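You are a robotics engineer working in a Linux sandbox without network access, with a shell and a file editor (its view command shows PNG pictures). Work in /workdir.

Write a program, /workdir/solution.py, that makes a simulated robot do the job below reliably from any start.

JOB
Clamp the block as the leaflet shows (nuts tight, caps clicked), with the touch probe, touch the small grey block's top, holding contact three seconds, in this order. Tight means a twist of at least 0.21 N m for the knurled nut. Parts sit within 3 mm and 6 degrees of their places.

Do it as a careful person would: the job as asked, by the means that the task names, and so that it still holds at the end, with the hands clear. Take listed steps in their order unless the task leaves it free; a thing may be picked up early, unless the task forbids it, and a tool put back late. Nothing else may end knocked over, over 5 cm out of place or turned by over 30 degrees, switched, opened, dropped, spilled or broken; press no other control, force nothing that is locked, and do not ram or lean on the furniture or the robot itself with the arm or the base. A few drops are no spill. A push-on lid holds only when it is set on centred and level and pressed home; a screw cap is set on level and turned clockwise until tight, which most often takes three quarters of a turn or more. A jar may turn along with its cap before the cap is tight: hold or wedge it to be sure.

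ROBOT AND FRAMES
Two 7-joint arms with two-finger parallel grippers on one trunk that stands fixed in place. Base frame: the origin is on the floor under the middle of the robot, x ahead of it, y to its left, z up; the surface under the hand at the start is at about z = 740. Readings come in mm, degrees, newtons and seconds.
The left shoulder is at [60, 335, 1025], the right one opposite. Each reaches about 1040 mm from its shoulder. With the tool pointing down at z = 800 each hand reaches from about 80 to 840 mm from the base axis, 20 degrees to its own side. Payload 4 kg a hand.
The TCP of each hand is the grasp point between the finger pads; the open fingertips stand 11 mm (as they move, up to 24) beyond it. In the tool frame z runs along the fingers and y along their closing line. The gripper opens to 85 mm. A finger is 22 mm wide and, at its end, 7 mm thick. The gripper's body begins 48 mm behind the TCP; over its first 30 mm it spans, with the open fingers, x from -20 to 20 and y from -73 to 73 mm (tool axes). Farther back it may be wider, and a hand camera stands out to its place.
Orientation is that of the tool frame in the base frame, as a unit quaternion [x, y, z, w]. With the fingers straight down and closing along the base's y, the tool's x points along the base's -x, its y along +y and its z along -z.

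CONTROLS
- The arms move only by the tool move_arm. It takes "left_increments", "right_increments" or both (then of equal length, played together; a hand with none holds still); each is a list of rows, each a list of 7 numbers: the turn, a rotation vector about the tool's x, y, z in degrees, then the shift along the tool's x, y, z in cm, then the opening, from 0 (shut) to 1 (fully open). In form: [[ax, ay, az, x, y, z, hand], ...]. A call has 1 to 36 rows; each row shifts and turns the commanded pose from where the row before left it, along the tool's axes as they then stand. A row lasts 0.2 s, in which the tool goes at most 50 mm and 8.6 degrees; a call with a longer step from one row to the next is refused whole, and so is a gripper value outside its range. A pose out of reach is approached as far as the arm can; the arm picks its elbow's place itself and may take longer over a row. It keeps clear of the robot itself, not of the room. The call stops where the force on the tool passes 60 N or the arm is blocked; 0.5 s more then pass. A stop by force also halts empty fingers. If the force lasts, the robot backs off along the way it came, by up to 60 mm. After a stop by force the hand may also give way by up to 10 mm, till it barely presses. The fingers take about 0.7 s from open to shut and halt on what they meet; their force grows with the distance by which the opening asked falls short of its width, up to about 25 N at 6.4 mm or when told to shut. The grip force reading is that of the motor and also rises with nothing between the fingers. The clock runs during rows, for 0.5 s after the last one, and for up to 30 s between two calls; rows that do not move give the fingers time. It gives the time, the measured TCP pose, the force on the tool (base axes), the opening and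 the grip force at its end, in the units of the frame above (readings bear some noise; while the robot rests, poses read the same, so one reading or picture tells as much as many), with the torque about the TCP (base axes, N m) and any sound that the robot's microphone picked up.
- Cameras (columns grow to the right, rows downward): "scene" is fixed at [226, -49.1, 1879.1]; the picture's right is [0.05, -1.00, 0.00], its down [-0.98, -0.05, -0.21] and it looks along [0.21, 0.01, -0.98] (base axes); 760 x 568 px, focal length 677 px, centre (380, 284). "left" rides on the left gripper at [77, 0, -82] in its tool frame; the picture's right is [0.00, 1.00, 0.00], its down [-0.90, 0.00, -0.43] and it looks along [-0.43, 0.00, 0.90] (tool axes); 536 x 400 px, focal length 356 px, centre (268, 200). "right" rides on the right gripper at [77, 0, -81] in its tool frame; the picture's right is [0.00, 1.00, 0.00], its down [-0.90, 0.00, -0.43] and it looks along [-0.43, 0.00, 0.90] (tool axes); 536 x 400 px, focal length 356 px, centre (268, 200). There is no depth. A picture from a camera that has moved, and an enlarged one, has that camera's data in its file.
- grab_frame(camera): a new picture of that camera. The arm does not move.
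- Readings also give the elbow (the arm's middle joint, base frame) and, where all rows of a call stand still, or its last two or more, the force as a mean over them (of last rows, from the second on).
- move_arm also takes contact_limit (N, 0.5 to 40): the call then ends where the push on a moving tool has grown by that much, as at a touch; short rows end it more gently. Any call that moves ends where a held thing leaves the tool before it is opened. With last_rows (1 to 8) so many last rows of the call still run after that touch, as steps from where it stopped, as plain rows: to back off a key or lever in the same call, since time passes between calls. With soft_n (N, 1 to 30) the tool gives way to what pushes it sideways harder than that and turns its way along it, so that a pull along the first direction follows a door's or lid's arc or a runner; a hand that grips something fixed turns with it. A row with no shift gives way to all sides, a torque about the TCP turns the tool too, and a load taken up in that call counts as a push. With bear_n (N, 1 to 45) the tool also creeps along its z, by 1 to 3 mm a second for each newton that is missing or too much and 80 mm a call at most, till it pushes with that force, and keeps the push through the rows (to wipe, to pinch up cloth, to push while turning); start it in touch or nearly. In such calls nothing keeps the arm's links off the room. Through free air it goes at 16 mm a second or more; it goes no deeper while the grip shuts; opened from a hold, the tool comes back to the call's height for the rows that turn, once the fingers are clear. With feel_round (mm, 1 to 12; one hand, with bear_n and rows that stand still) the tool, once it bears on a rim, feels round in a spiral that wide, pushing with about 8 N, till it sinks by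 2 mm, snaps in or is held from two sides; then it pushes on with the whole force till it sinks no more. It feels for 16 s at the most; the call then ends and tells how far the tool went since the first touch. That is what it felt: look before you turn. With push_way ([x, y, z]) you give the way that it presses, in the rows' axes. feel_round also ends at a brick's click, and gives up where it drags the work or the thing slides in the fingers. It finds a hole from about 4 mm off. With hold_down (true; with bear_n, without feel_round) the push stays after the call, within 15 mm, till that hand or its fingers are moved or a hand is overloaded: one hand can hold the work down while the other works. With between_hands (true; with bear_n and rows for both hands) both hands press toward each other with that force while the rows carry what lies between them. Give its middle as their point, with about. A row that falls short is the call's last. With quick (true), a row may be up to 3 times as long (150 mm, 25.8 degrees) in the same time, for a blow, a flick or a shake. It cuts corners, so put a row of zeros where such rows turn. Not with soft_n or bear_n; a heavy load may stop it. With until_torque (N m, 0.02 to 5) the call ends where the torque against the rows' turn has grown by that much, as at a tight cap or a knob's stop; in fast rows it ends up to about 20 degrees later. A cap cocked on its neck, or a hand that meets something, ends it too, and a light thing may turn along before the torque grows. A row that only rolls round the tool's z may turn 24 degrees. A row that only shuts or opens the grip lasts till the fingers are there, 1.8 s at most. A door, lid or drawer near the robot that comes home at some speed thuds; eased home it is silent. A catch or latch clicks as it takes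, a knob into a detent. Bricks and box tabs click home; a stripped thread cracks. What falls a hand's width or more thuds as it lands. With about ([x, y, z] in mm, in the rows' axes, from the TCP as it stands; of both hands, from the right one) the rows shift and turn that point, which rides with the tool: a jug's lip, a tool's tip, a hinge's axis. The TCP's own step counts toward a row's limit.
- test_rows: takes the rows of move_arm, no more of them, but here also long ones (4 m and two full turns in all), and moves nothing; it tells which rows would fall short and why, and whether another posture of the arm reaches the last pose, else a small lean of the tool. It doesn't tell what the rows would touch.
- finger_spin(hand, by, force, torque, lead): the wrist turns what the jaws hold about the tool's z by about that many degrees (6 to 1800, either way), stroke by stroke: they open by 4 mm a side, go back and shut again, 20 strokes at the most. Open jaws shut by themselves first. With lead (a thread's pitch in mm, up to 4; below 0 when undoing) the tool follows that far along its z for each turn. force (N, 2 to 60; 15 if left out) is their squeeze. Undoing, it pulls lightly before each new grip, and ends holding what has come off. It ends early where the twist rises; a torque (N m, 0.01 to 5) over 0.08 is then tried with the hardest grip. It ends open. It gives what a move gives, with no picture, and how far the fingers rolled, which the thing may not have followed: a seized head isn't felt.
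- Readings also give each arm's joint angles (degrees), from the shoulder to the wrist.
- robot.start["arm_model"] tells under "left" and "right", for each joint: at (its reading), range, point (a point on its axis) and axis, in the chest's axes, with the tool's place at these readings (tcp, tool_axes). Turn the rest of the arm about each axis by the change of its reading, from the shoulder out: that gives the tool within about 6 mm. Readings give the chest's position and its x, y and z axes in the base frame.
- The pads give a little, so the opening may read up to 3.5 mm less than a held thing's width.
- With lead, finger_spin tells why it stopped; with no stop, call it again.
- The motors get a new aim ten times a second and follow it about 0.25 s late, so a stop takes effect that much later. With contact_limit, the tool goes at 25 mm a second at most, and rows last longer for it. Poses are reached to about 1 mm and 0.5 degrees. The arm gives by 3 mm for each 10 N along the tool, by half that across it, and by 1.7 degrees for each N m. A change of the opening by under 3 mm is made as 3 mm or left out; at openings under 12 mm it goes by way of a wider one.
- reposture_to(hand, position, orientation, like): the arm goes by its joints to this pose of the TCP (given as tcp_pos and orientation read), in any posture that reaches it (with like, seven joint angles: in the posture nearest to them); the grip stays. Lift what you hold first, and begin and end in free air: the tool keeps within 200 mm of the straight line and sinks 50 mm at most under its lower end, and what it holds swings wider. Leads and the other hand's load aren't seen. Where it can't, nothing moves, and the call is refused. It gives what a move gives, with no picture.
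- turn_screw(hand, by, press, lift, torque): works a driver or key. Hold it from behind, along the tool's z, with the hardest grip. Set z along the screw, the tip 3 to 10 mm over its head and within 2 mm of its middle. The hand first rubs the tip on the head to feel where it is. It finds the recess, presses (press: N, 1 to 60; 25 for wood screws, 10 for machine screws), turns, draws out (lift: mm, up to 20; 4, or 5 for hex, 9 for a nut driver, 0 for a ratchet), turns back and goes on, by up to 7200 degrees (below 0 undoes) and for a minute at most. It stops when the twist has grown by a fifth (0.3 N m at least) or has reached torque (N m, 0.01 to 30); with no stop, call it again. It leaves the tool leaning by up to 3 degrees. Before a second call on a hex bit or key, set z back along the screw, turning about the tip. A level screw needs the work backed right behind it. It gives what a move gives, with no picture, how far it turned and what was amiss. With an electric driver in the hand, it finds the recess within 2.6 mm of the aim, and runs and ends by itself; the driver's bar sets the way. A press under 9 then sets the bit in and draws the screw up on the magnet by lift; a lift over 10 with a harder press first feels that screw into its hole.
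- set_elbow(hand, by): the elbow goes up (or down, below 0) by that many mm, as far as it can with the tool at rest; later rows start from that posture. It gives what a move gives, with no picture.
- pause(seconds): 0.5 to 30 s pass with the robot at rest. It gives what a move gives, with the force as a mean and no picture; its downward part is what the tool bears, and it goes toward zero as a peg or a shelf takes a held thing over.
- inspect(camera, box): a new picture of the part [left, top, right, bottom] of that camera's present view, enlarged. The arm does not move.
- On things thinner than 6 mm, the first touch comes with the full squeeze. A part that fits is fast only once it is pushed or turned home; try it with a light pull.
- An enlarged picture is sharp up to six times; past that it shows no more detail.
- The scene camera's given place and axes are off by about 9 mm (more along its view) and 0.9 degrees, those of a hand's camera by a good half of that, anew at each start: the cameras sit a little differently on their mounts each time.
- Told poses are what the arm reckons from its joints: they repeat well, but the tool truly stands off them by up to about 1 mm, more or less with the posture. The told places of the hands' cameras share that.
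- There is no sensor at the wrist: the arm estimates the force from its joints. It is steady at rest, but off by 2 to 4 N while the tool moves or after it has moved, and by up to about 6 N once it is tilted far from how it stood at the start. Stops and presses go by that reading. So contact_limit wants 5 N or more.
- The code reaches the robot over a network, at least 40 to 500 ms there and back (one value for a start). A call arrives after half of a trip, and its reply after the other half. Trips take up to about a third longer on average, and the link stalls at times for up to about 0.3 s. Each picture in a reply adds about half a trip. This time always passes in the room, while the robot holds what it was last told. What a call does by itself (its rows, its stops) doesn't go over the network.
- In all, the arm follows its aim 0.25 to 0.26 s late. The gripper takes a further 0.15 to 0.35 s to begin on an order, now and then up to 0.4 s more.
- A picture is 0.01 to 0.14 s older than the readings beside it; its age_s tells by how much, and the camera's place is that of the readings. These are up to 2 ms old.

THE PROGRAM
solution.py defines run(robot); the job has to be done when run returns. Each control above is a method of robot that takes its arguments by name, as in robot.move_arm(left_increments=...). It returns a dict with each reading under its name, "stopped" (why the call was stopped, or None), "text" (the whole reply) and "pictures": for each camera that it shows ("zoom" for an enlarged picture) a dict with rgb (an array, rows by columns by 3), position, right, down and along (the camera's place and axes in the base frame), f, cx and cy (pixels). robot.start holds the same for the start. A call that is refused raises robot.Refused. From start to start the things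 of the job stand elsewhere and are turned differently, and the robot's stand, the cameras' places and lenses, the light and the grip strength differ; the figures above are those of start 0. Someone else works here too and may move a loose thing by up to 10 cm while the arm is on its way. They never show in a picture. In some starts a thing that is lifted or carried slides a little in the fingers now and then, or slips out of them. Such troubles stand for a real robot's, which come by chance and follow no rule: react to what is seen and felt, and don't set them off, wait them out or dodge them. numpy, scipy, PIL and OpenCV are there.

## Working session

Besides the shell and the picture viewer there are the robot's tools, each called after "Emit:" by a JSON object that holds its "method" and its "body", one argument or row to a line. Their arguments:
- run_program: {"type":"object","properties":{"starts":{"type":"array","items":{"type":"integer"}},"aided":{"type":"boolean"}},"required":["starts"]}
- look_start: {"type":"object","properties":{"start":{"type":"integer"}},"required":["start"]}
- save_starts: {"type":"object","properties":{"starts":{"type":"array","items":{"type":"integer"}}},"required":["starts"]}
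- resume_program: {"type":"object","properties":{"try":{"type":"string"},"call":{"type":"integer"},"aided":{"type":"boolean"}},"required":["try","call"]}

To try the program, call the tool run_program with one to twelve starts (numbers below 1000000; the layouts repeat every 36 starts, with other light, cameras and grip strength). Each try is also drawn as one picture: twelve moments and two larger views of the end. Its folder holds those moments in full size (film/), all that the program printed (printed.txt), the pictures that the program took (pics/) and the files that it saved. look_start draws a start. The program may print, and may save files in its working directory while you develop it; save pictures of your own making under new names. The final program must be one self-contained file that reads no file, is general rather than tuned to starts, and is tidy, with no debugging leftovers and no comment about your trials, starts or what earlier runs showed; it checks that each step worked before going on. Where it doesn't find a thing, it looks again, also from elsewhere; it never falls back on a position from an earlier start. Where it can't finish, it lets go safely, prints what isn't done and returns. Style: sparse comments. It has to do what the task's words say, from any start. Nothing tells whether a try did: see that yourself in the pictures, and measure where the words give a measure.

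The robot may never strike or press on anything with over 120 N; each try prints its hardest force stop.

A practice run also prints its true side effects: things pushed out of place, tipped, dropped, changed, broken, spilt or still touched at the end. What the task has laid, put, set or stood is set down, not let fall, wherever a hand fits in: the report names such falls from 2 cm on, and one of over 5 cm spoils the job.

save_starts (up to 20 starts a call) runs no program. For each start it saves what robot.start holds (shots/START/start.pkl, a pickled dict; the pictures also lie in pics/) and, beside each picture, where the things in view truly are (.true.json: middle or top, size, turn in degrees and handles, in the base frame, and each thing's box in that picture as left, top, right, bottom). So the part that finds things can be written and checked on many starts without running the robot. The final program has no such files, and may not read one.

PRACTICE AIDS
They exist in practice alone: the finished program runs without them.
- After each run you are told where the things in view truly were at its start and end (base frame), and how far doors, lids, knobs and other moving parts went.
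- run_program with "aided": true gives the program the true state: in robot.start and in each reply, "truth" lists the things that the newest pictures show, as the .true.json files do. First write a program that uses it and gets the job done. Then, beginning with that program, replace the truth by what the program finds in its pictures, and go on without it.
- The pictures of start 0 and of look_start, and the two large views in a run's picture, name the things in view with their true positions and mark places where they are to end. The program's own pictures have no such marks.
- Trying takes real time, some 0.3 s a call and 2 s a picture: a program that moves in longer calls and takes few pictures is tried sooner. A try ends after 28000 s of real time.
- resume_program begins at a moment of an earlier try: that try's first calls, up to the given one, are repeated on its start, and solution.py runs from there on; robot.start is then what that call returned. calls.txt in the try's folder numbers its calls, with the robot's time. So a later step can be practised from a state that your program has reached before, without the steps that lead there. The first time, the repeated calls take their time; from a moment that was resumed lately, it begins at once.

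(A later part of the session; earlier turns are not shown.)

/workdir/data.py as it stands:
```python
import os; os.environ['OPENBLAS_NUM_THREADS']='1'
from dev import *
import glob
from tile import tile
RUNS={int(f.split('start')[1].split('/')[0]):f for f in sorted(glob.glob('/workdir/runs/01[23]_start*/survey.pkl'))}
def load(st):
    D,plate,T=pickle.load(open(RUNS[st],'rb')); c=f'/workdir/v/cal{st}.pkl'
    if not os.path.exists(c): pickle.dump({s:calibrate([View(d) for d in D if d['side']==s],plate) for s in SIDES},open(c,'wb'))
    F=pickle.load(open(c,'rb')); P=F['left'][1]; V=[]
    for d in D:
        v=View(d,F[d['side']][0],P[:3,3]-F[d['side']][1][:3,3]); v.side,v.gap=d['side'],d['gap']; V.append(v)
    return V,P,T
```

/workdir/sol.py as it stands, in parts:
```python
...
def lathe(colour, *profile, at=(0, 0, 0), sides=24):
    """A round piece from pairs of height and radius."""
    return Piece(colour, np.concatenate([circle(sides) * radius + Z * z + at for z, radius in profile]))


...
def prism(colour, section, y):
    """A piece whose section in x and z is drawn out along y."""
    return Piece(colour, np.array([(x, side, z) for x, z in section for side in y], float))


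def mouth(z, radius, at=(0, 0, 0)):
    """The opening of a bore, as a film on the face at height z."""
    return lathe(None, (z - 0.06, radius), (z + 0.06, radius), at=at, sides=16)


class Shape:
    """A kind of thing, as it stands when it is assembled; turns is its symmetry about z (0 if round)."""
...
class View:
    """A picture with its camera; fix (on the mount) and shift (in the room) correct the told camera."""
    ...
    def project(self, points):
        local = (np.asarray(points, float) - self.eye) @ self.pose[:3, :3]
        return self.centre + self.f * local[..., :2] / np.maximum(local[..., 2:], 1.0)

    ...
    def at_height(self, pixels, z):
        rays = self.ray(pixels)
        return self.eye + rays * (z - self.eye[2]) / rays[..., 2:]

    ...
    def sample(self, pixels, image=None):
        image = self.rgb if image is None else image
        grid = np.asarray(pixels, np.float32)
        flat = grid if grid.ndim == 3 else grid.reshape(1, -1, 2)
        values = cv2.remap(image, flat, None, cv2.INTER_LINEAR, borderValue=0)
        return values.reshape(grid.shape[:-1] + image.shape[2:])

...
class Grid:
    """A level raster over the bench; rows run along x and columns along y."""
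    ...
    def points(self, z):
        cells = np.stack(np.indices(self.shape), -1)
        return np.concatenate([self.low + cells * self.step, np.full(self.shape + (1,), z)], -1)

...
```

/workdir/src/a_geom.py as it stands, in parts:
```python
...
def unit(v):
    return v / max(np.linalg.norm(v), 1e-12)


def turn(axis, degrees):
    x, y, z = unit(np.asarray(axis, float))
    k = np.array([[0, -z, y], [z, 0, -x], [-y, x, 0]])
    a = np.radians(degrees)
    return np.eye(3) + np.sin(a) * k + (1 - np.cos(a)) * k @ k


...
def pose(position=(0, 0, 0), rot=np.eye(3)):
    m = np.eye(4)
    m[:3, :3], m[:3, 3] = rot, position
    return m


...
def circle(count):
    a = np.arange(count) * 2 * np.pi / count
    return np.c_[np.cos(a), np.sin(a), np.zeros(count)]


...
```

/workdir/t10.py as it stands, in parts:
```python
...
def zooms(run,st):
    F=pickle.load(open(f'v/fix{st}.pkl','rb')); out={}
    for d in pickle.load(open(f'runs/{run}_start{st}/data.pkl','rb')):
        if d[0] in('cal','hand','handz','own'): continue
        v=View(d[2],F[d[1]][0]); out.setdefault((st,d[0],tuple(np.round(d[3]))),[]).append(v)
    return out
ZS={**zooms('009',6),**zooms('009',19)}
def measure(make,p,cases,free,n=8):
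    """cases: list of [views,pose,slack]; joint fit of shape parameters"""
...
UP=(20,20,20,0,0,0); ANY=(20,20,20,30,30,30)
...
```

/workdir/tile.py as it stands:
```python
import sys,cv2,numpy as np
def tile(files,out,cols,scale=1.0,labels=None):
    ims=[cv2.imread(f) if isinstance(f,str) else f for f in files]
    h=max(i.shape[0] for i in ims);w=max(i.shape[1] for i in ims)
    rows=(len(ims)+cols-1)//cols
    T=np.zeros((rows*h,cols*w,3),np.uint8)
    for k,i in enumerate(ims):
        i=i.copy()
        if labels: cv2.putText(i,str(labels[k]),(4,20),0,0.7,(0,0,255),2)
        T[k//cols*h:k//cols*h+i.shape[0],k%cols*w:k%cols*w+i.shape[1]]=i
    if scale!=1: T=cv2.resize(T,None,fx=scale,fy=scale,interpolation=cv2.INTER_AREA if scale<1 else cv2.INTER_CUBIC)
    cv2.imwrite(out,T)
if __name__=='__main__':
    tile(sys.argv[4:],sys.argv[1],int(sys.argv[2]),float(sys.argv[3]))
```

View /workdir/v/a.png

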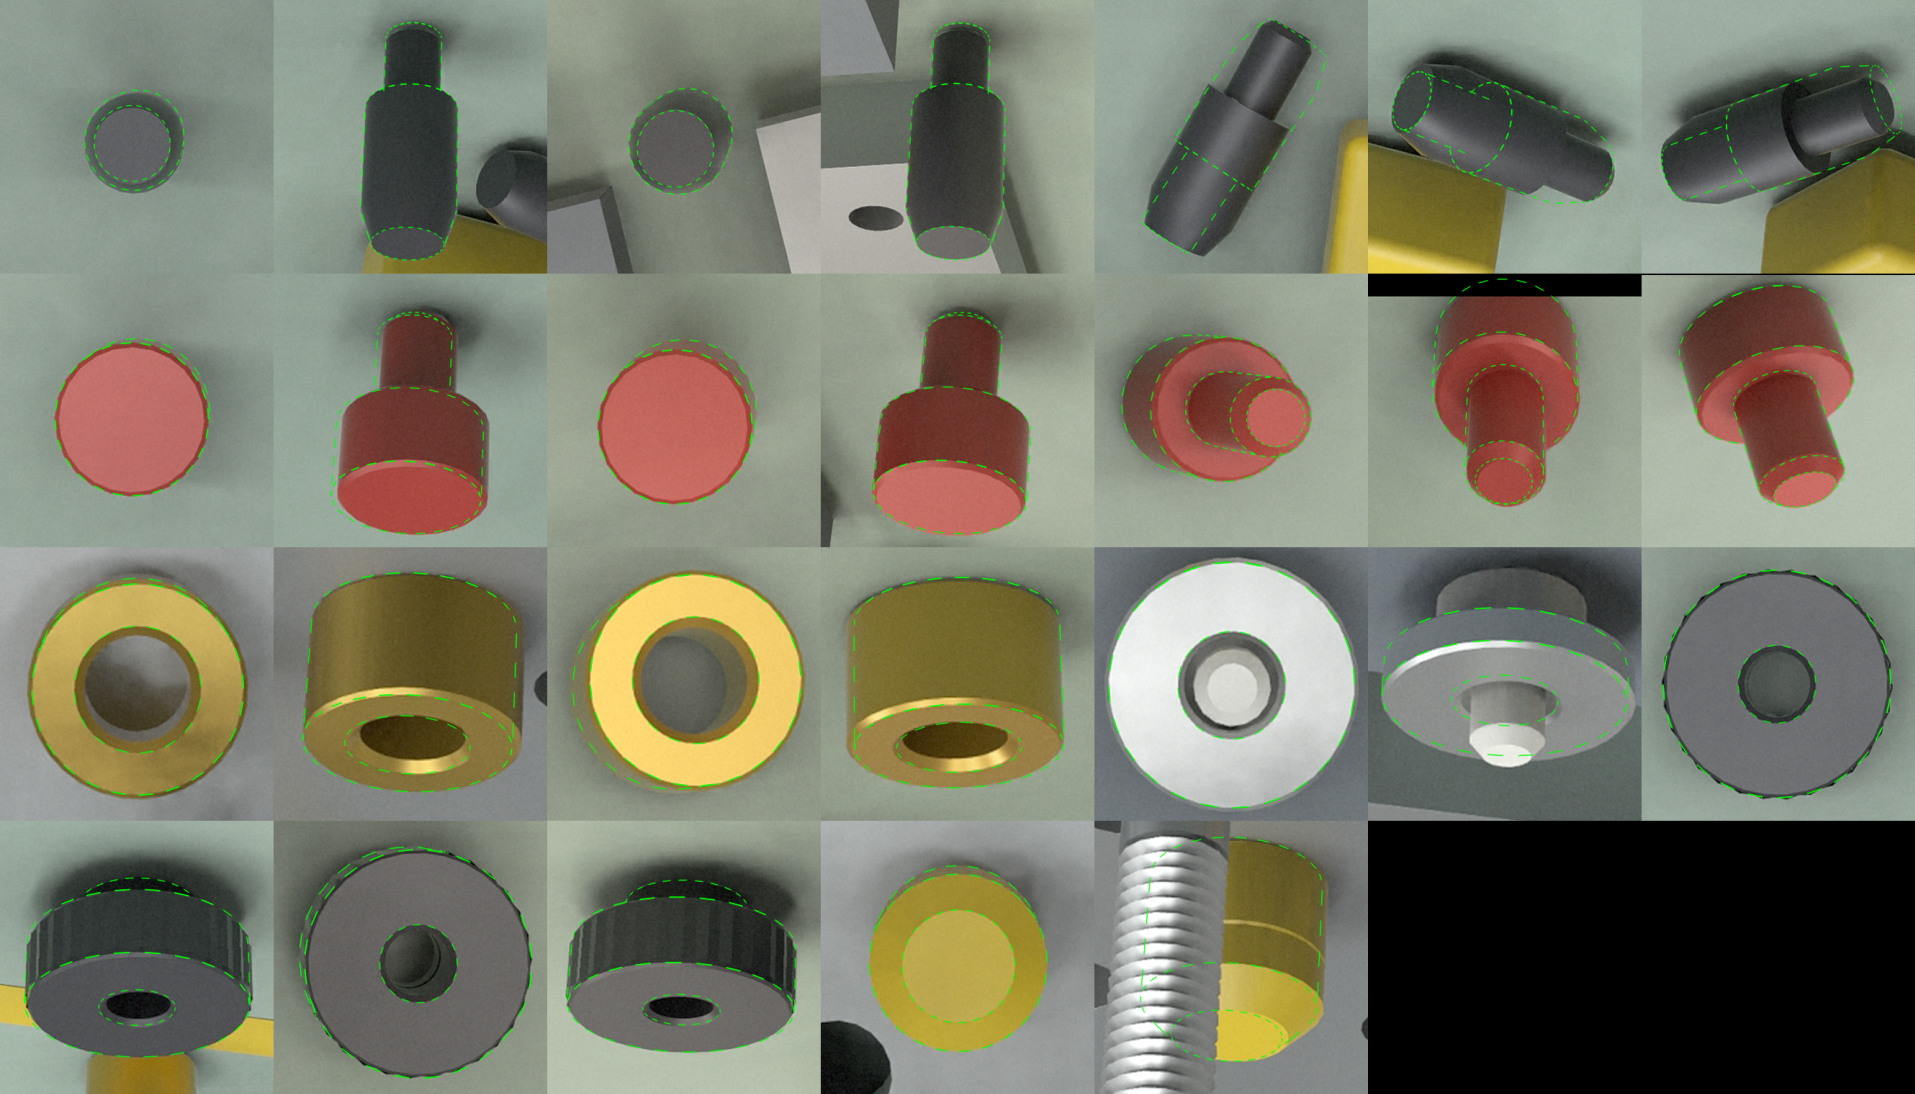

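```bash
cd /workdir; sed -i "s#F=pickle.load(open(f'v/fix{st}.pkl','rb')); out={}#F=pickle.load(open(f'v/cal{st}.pkl','rb')); out={}#; s#v=View(d\[2\],F\[d\[1\]\]\[0\]); out#v=View(d[2],F[d[1]][0],F['left'][1][:3,3]-F[d[1]][1][:3,3]); out#" t10.py
cat > t11.py <<'E'
from t10 import *
from data import load
ZS.update(zooms('010',6))
V,P,T=load(6)
print([(t['name'],t['centre'],t['yaw']) for t in T if 'strap' in t['name'] or 'block' in t['name'] or 'copper' in t['name']], P[:3,3])
tr={t['name']+str(int(t['centre'][0])):t for t in T}
ims=[]
strap=lambda t,n,e,w,h,hn,b:Shape('strap',[prism('blue',[(-t,0),(-t,h),(n,h),(e,hn),(e,0)],(-w,w)),mouth(h,b)],1,5)
c=[[ZS[(6,'strap',(359,-36,746))],pose((359,-36,740),turn(Z,tr['small strap clamp359']['yaw']))@pose((8,0,0)),(20,20,20,0,0,30)],[ZS[(6,'small strap clamp',(668,-279,746))],pose((668,-279,740),turn(Z,tr['small strap clamp668']['yaw']))@pose((8,0,0)),(20,20,20,0,0,30)]]
ims+=measure(strap,dict(t=47,n=13,e=31,w=11,h=12,hn=4,b=5),c,'t n e w h hn b'.split())
block=lambda l,w,hb,ul,uw,hu,nl,nw,hn,h:Shape('block',[box('grey',(-l,l),(-w,w),(0,hb)),box('grey',(-ul,ul),(-uw,uw),(hb,hu)),box('grey',(-nl,nl),(-nw,nw),(hu,hn)),box('grey',(-ul,ul),(-uw,uw),(hn,h))],2,5)
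T19=[t for t in load(19)[2] if 'block' in t['name']][0]; print(T19)
c=[[ZS[(6,'block',(724,-190,771))],pose((724,-190,740),turn(Z,tr['small grey block724']['yaw'])),(20,20,20,0,0,30)]]
ims+=measure(block,dict(l=60,w=26,hb=6,ul=20,uw=10,hu=40,nl=13,nw=7,hn=56,h=62),c,'l w hb ul uw hu nl nw hn h'.split())
probe=lambda rt,hc,r,hb,h,a,b:Shape('probe',[lathe('copper',(0,rt),(hc,r-1),(30,r-1)),lathe('black',(30,r),(hb,r)),box('yellow',(-a,a),(-b,b),(hb,h))],2,5)
Vp=[v for v in V if v.side=='right' and abs(v.project([385,30,753])-[268,150]).max()<150]+ZS[(6,'probe',(400,120,755))]
c=[[Vp,pose((381,-13,752),np.c_[Z,X,Y]),ANY]]
ims+=measure(probe,dict(rt=1.5,hc=24,r=12.5,hb=98,h=122,a=18,b=14),c,'rt hc r hb h a b'.split())[-6:]
stud=lambda r,h,c:Shape('stud',[lathe('steel',(0,r),(h-c,r),(h,r-c))],0,4)
ims+=measure(stud,dict(r=4,h=60,c=1),[[ZS[(6,'stud',(545,150,788))],pose((544.5,150,758)),UP],[ZS[(19,'stud',(595,50,788))],pose((595,50,758)),UP]],'r h c'.split())[:3]
tile(ims,'v/a.png',5,1)
E
time python3 t11.py
```

```text
[('copper chill plate', [524.0, -138.0, 755.0], -92.0), ('small grey block', [724.0, -190.0, 771.0], 161.0), ('small strap clamp', [668.0, -279.0, 746.0], 36.0), ('small strap clamp', [359.0, -36.0, 746.0], 28.0)] [544.49  79.39 757.4 ]
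strap {'t': 48.39, 'n': 17.15, 'e': 29.64, 'w': 10.89, 'h': 11.66, 'hn': 11.53, 'b': 5.25} mad 0.079 [[366.2, -31.7, 740.0], [675.1, -274.1, 739.8]]
{'name': 'small grey block', 'centre': [647.0, -243.0, 781.0], 'size': [120.0, 52.0, 62.0], 'yaw': -172.0, 'tilt': 16, 'foot_top_z': [740.0, 822.0]}
block {'l': 59.55, 'w': 25.44, 'hb': 6.17, 'ul': 19.75, 'uw': 9.93, 'hu': 40.88, 'nl': 13.4, 'nw': 7.3, 'hn': 54.93, 'h': 62.81} mad 0.05 [[723.6, -190.6, 738.5]]
probe {'rt': 2.18, 'hc': 24.16, 'r': 12.55, 'hb': 100.37, 'h': 123.97, 'a': 16.54, 'b': 13.37} mad 0.746 [[373.0, -16.3, 755.6]]
stud {'r': 3.9, 'h': 57.72, 'c': 0.87} mad 0.114 [[544.9, 150.2, 758.7], [594.8, 51.5, 758.0]]
real	0m8.857s
user	0m7.310s
sys	0m1.793s
```

View /workdir/v/a.png

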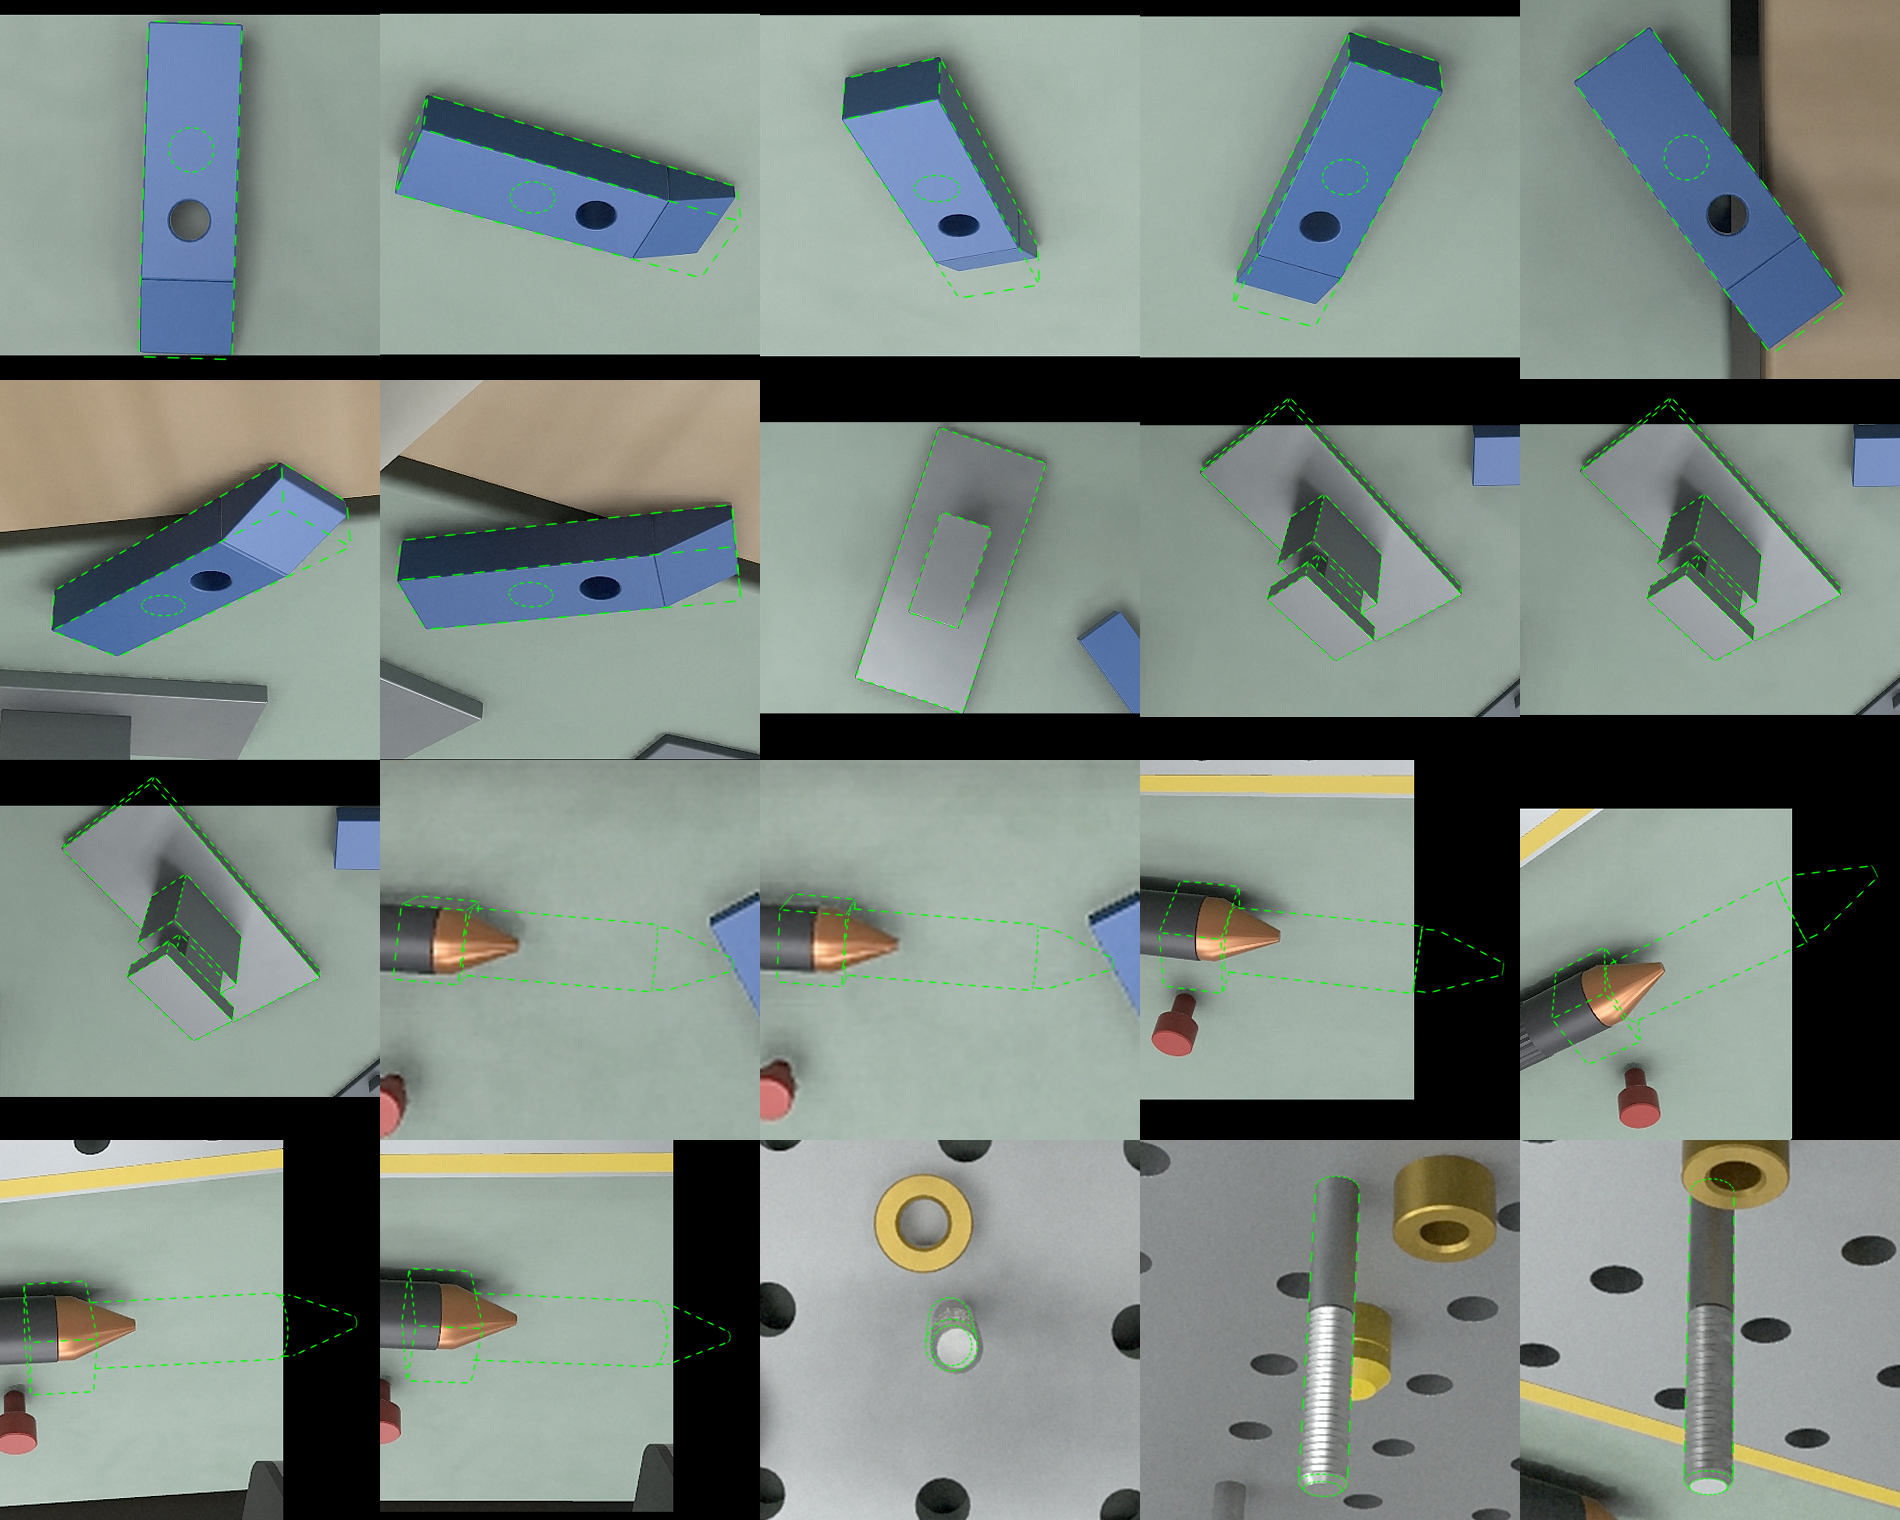

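```bash
cd /workdir; cat > t11.py <<'E'
from t10 import *
from data import load
ZS.update(zooms('010',6))
V,P,T=load(6)
ims=[]
strap=lambda t,n,e,w,h,hn,b:Shape('strap',[prism('blue',[(-t,0),(-t,h),(n,h),(e,hn),(e,0)],(-w,w)),mouth(h,b)],1,5)
c=[[ZS[(6,'strap',(359,-36,746))],pose((359,-36,740),turn(Z,208))@pose((8,0,0)),(20,20,20,0,0,30)],[ZS[(6,'small strap clamp',(668,-279,746))],pose((668,-279,740),turn(Z,216))@pose((8,0,0)),(20,20,20,0,0,30)]]
ims+=measure(strap,dict(t=47,n=13,e=31,w=11,h=12,hn=4,b=5),c,'t n e w h hn b'.split())[:2]
probe=lambda rt,hc,r,hb,h,a,b:Shape('probe',[lathe('copper',(0,rt),(hc,r-1),(30,r-1)),lathe('black',(30,r),(hb,r)),box('yellow',(-a,a),(-b,b),(hb,h))],2,5)
Vz=ZS[(6,'probe',(400,120,755))]
k=1/0.85
tip=Vz[2].at_height(np.array([(1251-911)*k,183*k]),752); hd=Vz[2].at_height(np.array([(1000-911)*k,190*k]),758); print(tip,hd)
Vp=[v for v in V if v.side=='right' and abs(v.project([385,100,753])-[268,150]).max()<150]+Vz
a=unit(hd-tip)
c=[[Vp,pose(tip,np.c_[Z,np.cross(a,Z),a]),ANY]]
m=dict(rt=1.5,hc=24,r=12.5,hb=98,h=122,a=18,b=14)
for i in range(2): im=measure(probe,m,c,'rt hc r hb h a b'.split())
ims+=im[-6:]
tile(ims,'v/a.png',4,1)
def ortho(v,lo,hi,z,step=.5):
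    g=Grid(lo,hi,step); pts=g.points(0)+P[:3,3]*[1,1,0]+Z*z
    im=np.ascontiguousarray(v.sample(v.project(pts))[::-1,::-1,::-1]); im=np.clip(255*(im/255)**.7,0,255).astype(np.uint8)
    for x in range(int(lo[0]//20*20),hi[0],20):
        r=int((hi[0]-x)/step-1); cv2.line(im,(0,r),(12,r),(0,0,255)); cv2.putText(im,str(x),(14,r+4),0,.35,(0,0,255))
        for y in range(int(lo[1]//20*20),hi[1],20): cv2.circle(im,(int((hi[1]-y)/step-1),r),1,(0,0,255),-1)
    for y in range(int(lo[1]//20*20),hi[1],20): cv2.putText(im,str(y),(int((hi[1]-y)/step-12),12),0,.35,(0,0,255))
    return im
V,P,T=load(21)
for i,v in enumerate(V): print(i,v.side,(v.eye-P[:3,3]).round(),end=';')
tile([ortho(V[8],(-120,110),(120,400),758),ortho(V[20],(-120,-400),(120,-110),744),ortho(V[5],(-120,-145),(120,145),758),ortho(V[8],(-80,300),(200,590),740)],'v/b.png',2,1.3)
E
time python3 t11.py
```

```text
strap {'t': 45.79, 'n': 13.82, 'e': 31.86, 'w': 10.94, 'h': 11.59, 'hn': 3.7, 'b': 4.89} mad 0.073 [[352.0, -39.3, 740.0], [661.7, -283.6, 739.9]]
[378.29  65.01 752.  ] [398.75 186.3  758.  ]
probe {'rt': 1.96, 'hc': 24.72, 'r': 13.36, 'hb': 97.93, 'h': 122.43, 'a': 14.95, 'b': 15.69} mad 0.318 [[379.9, 65.1, 752.6]]
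probe {'rt': 1.97, 'hc': 24.7, 'r': 13.35, 'hb': 97.91, 'h': 122.43, 'a': 14.91, 'b': 15.69} mad 0.321 [[379.9, 65.2, 752.6]]
0 left [-77.   3. 395.];1 left [  7.  61. 401.];2 left [  41. -115.  246.];3 left [ 34. 109. 247.];4 left [-65.  -0. 263.];5 left [ 76.  39. 393.];6 left [116. 109. 396.];7 left [116. 330. 396.];8 left [ 56. 299. 392.];9 left [  4. 300. 387.];10 left [ -7. 300. 391.];11 right [-27. -76. 406.];12 right [ 14. -65. 415.];13 right [ 22.  93. 261.];14 right [  40. -122.  261.];15 right [-67.  -5. 279.];16 right [ 77. -45. 409.];17 right [ 115. -115.  412.];18 right [ 114. -335.  412.];19 right [  57. -305.  409.];20 right [   8. -304.  403.];21 right [   0. -305.  406.];
real	0m10.031s
user	0m8.570s
sys	0m1.720s
```

View /workdir/v/a.png

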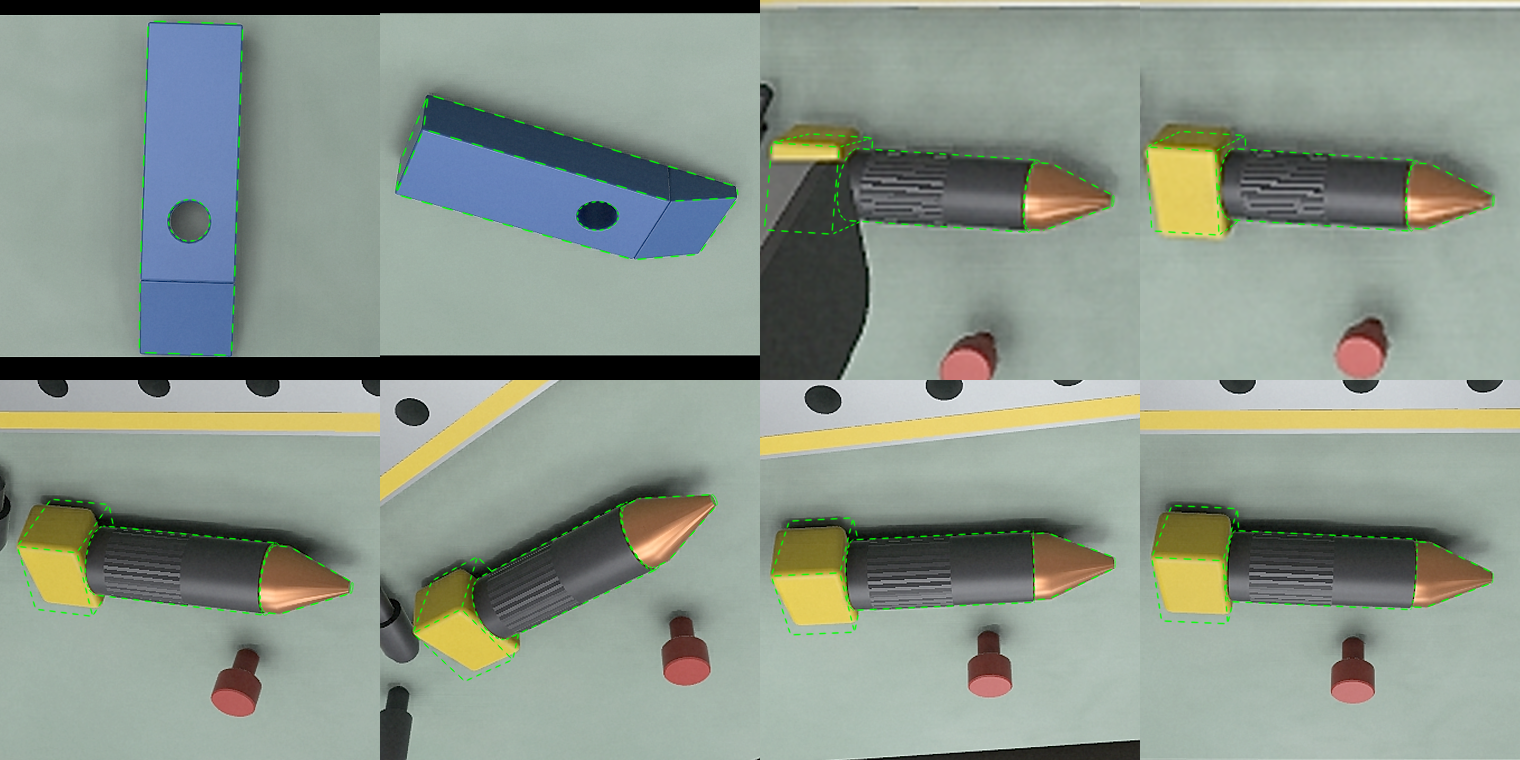

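View /workdir/v/b.png

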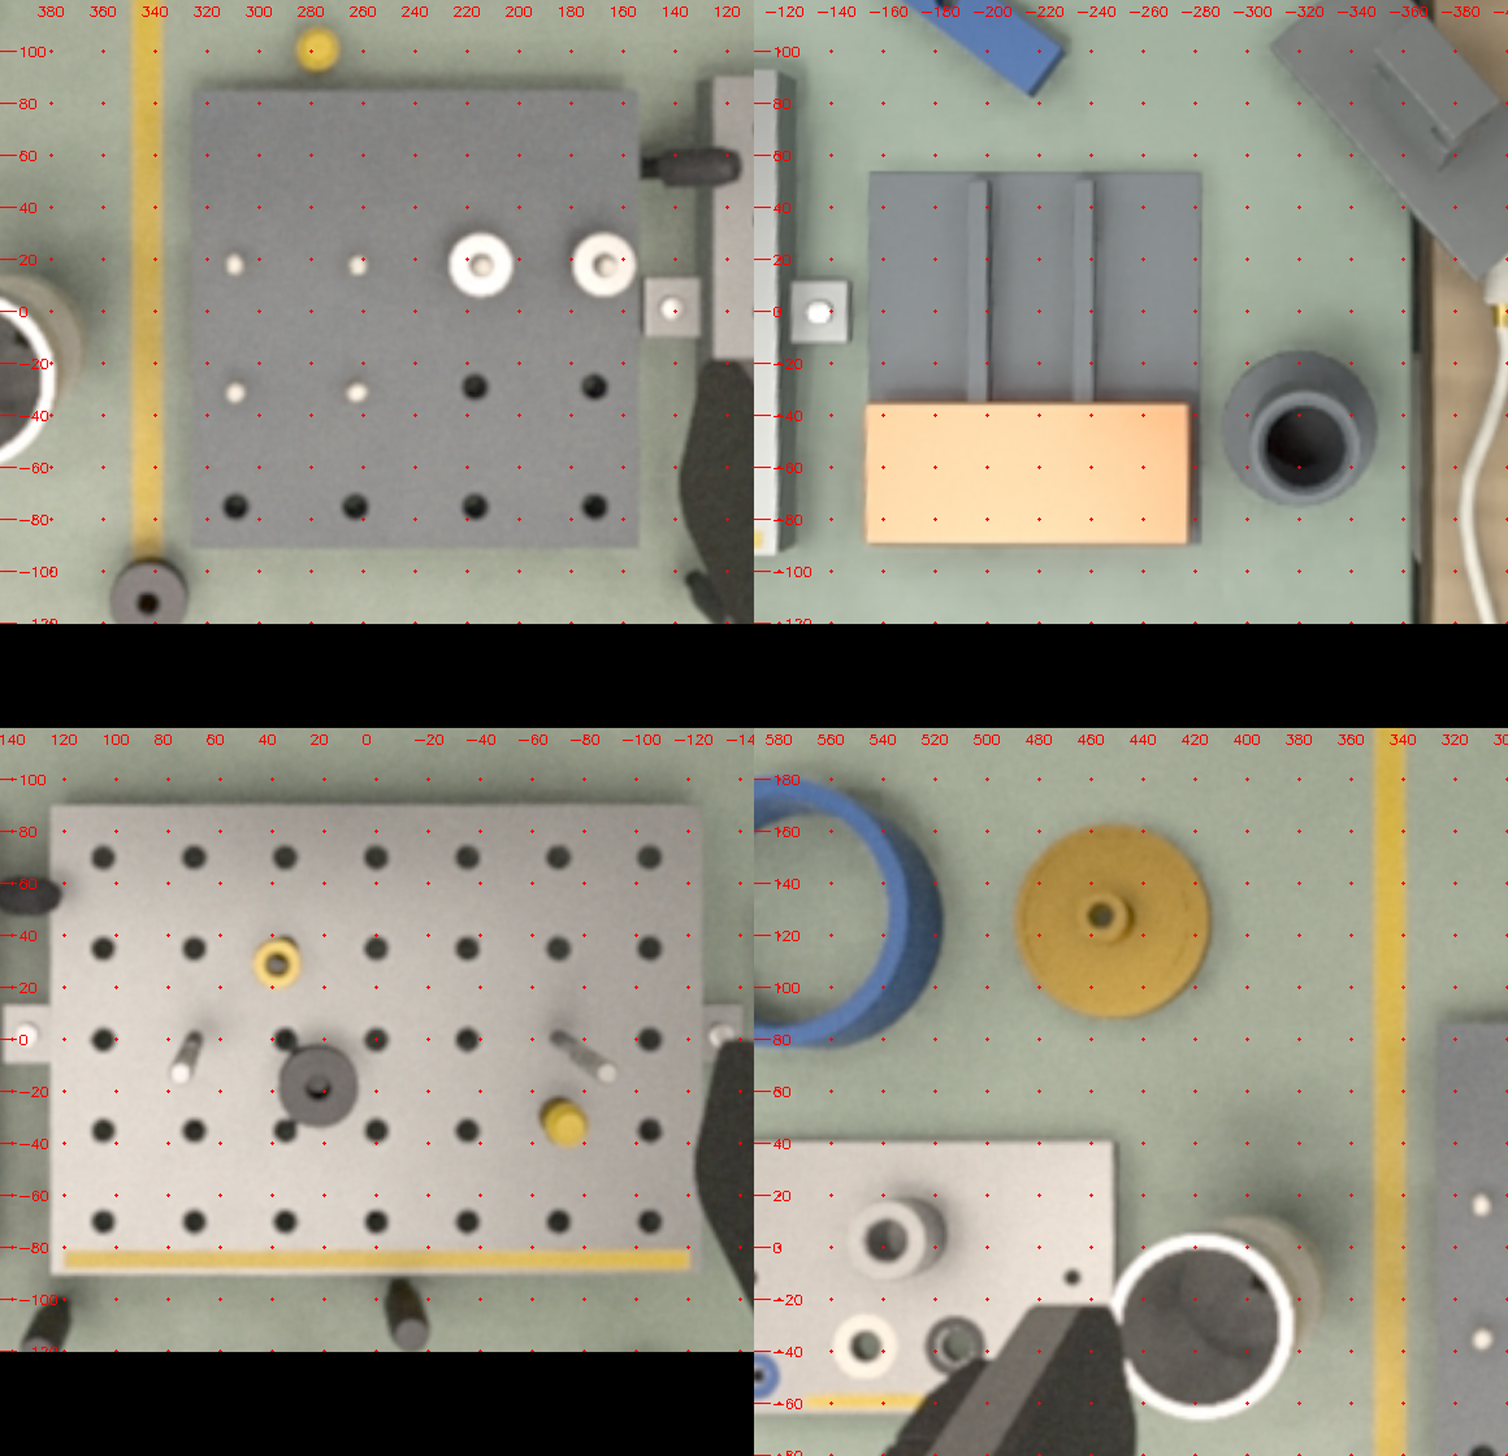

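```bash
cd /workdir; cat > t12.py <<'E'
from data import *
V,P,T=load(11)
ims=[]
for i in (5,6,7,17,18,19):
    im=np.ascontiguousarray(V[i].rgb[...,::-1].astype(np.uint8)); ims.append(im)
tile(ims,'v/a.png',3,1,[5,6,7,17,18,19])
import shutil; shutil.copy('shots/11/pics/000_scene.png','v/b.png')
E
python3 t12.py
```

```text
(no output)
```

View /workdir/v/a.png

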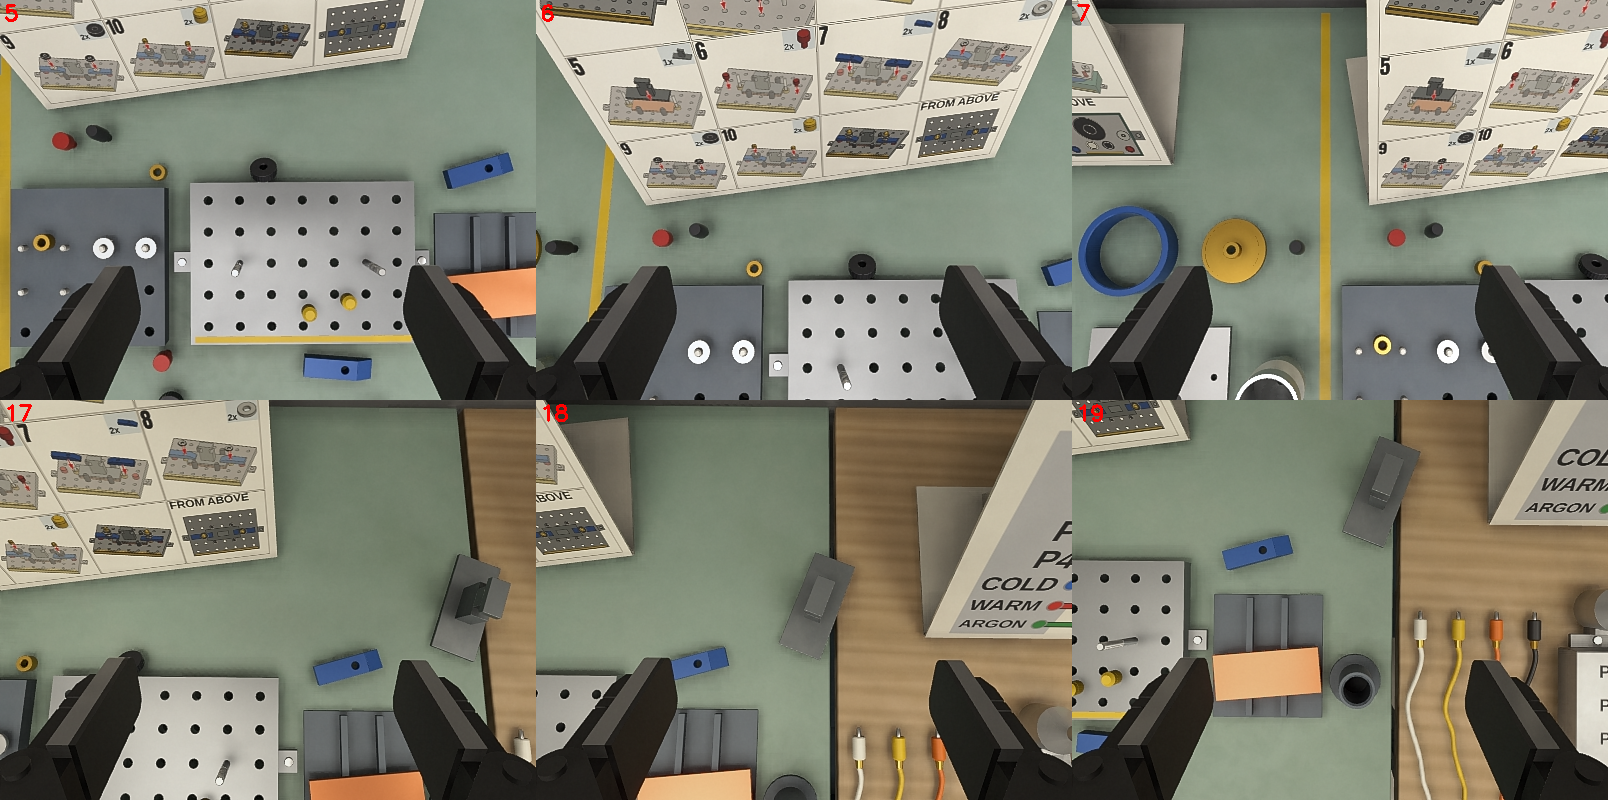

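View /workdir/v/b.png

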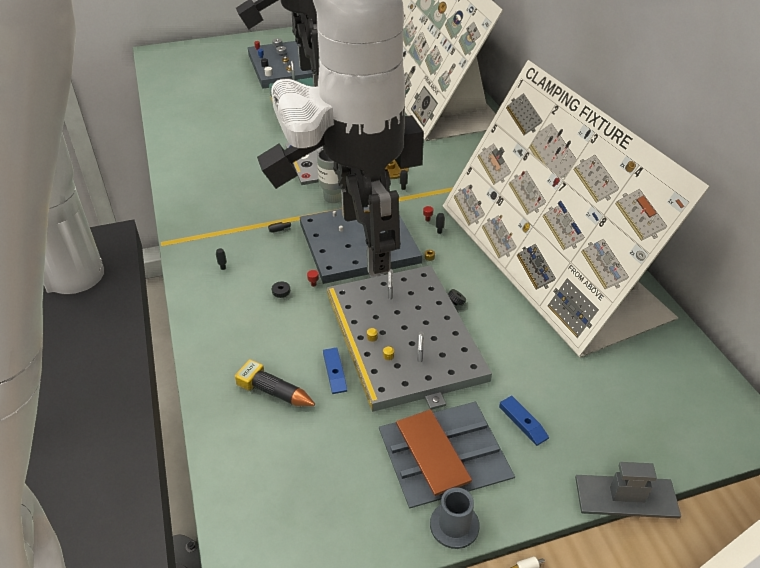

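```bash
cd /workdir; cat > t12.py <<'E'
from data import *
V,P,T=load(11); C=P[:3,3]*[1,1,0]
S=View(pickle.load(open('shots/11/start.pkl','rb'))['pictures']['scene'])
a=V[6].at_height(np.array([647-536,204.]),740); b=V[17].at_height(np.array([277,557-400.]),740); print(a-C,b-C,np.linalg.norm(a-b))
print(S.at_height(np.array([[444,207],[581,353.]]),740)-C)
u=unit(b-a)
def onplane(v,px,p,n): r=v.ray(np.array(px,float)); return v.eye+r*((p-v.eye)@n)/(r@n)
for v,px,p in ((S,(529,61),a),(S,(709,187),b),(V[6],(0,18),a),(V[6],(1072-536,33),b),(V[18],(0,13),b),(S,(678,317),b),(V[18],(629-536,18),b)):
    q=onplane(v,px,p,u)-p; print(q.round(),np.hypot(*q[:2]).round(),np.degrees(np.arctan2(np.hypot(*q[:2]),q[2])).round(1))
print('right board',V[18].at_height(np.array([925-536,238.]),740)-C,'left board',V[7].at_height(np.array([1173-1072,164.]),740)-C)
from t10 import measure,UP
ims=[]
Vr=[v for v in V if v.side=='right']
def sel(p,V): return [v for v in V if 30<v.project(p)[0]<506 and 30<v.project(p)[1]<240]
holder=lambda rb,hb,r,h,b:Shape('holder',[lathe('slate',(0,rb),(hb,rb)),lathe('slate',(hb,r),(h,r)),mouth(h,b)])
for st in (11,21,32):
    V,P,T=load(st); C=P[:3,3]*[1,1,0]
    p=C+[-45,-320,740]; ims+=measure(holder,dict(rb=30,hb=5,r=18,h=55,b=14),[[sel(p,V),pose(p),(20,20,0,0,0,0)]],'rb hb r h b'.split())[:3]
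    p=C+[-10,400,740]; ims+=measure(lambda r,h,b:Shape('jar',[lathe('w',(0,r),(h,r)),mouth(h,b)]),dict(r=28,h=96,b=24),[[sel(p,V),pose(p),(20,20,0,0,0,0)]],'r h b'.split())[:2]
    p=C+[125,450,740]; ims+=measure(lambda r,hb,rk,h:Shape('cover',[lathe('w',(0,r),(hb,r)),lathe('w',(hb,rk),(h,rk))]),dict(r=37,hb=4,rk=8,h=15),[[sel(p,V),pose(p),(20,20,0,0,0,0)]],'r hb rk h'.split())[:2]
tile(ims,'v/a.png',7,.6)
E
python3 t12.py
```

```text
[178.78 294.54 740.  ] [ 234.68 -123.79  740.  ] 422.05342371369227
[[ 199.48  282.35  740.  ]
 [ 259.19 -133.05  740.  ]]
[179.  24. 257.] 181.0 35.2
[191.  25. 247.] 192.0 37.9
[112.  15. 179.] 113.0 32.2
[ 60.   8. 153.] 60.0 21.4
[ 67.   9. 167.] 67.0 22.0
[234.  31. -25.] 236.0 96.0
[189.  25.   2.] 191.0 89.4
right board [ 136.57 -476.95  740.  ] left board [229.06 530.37 740.  ]
holder {'rb': 30.06, 'hb': 6.7, 'r': 18.81, 'h': 53.54, 'b': 14.2} mad 0.229 [[500.9, -288.2, 740.0]]
jar {'r': 27.79, 'h': 92.88, 'b': 24.0} mad 0.796 [[536.9, 430.6, 740.0]]
cover {'r': 37.18, 'hb': 3.75, 'rk': 8.73, 'h': 13.33} mad 0.226 [[670.2, 481.7, 740.0]]
holder {'rb': 30.1, 'hb': 6.62, 'r': 18.93, 'h': 53.07, 'b': 14.0} mad 0.226 [[551.4, -240.3, 740.0]]
jar {'r': 28.67, 'h': 92.24, 'b': 24.53} mad 1.063 [[585.8, 478.8, 740.0]]
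cover {'r': 36.84, 'hb': 3.85, 'rk': 8.74, 'h': 13.58} mad 0.221 [[721.2, 529.9, 740.0]]
holder {'rb': 29.94, 'hb': 6.97, 'r': 19.0, 'h': 53.75, 'b': 14.03} mad 0.316 [[550.0, -290.6, 740.0]]
jar {'r': 28.34, 'h': 94.15, 'b': 24.75} mad 0.819 [[585.5, 429.2, 740.0]]
cover {'r': 38.18, 'hb': 0.24, 'rk': 8.33, 'h': 11.31} mad 0.251 [[720.5, 480.0, 740.0]]
```

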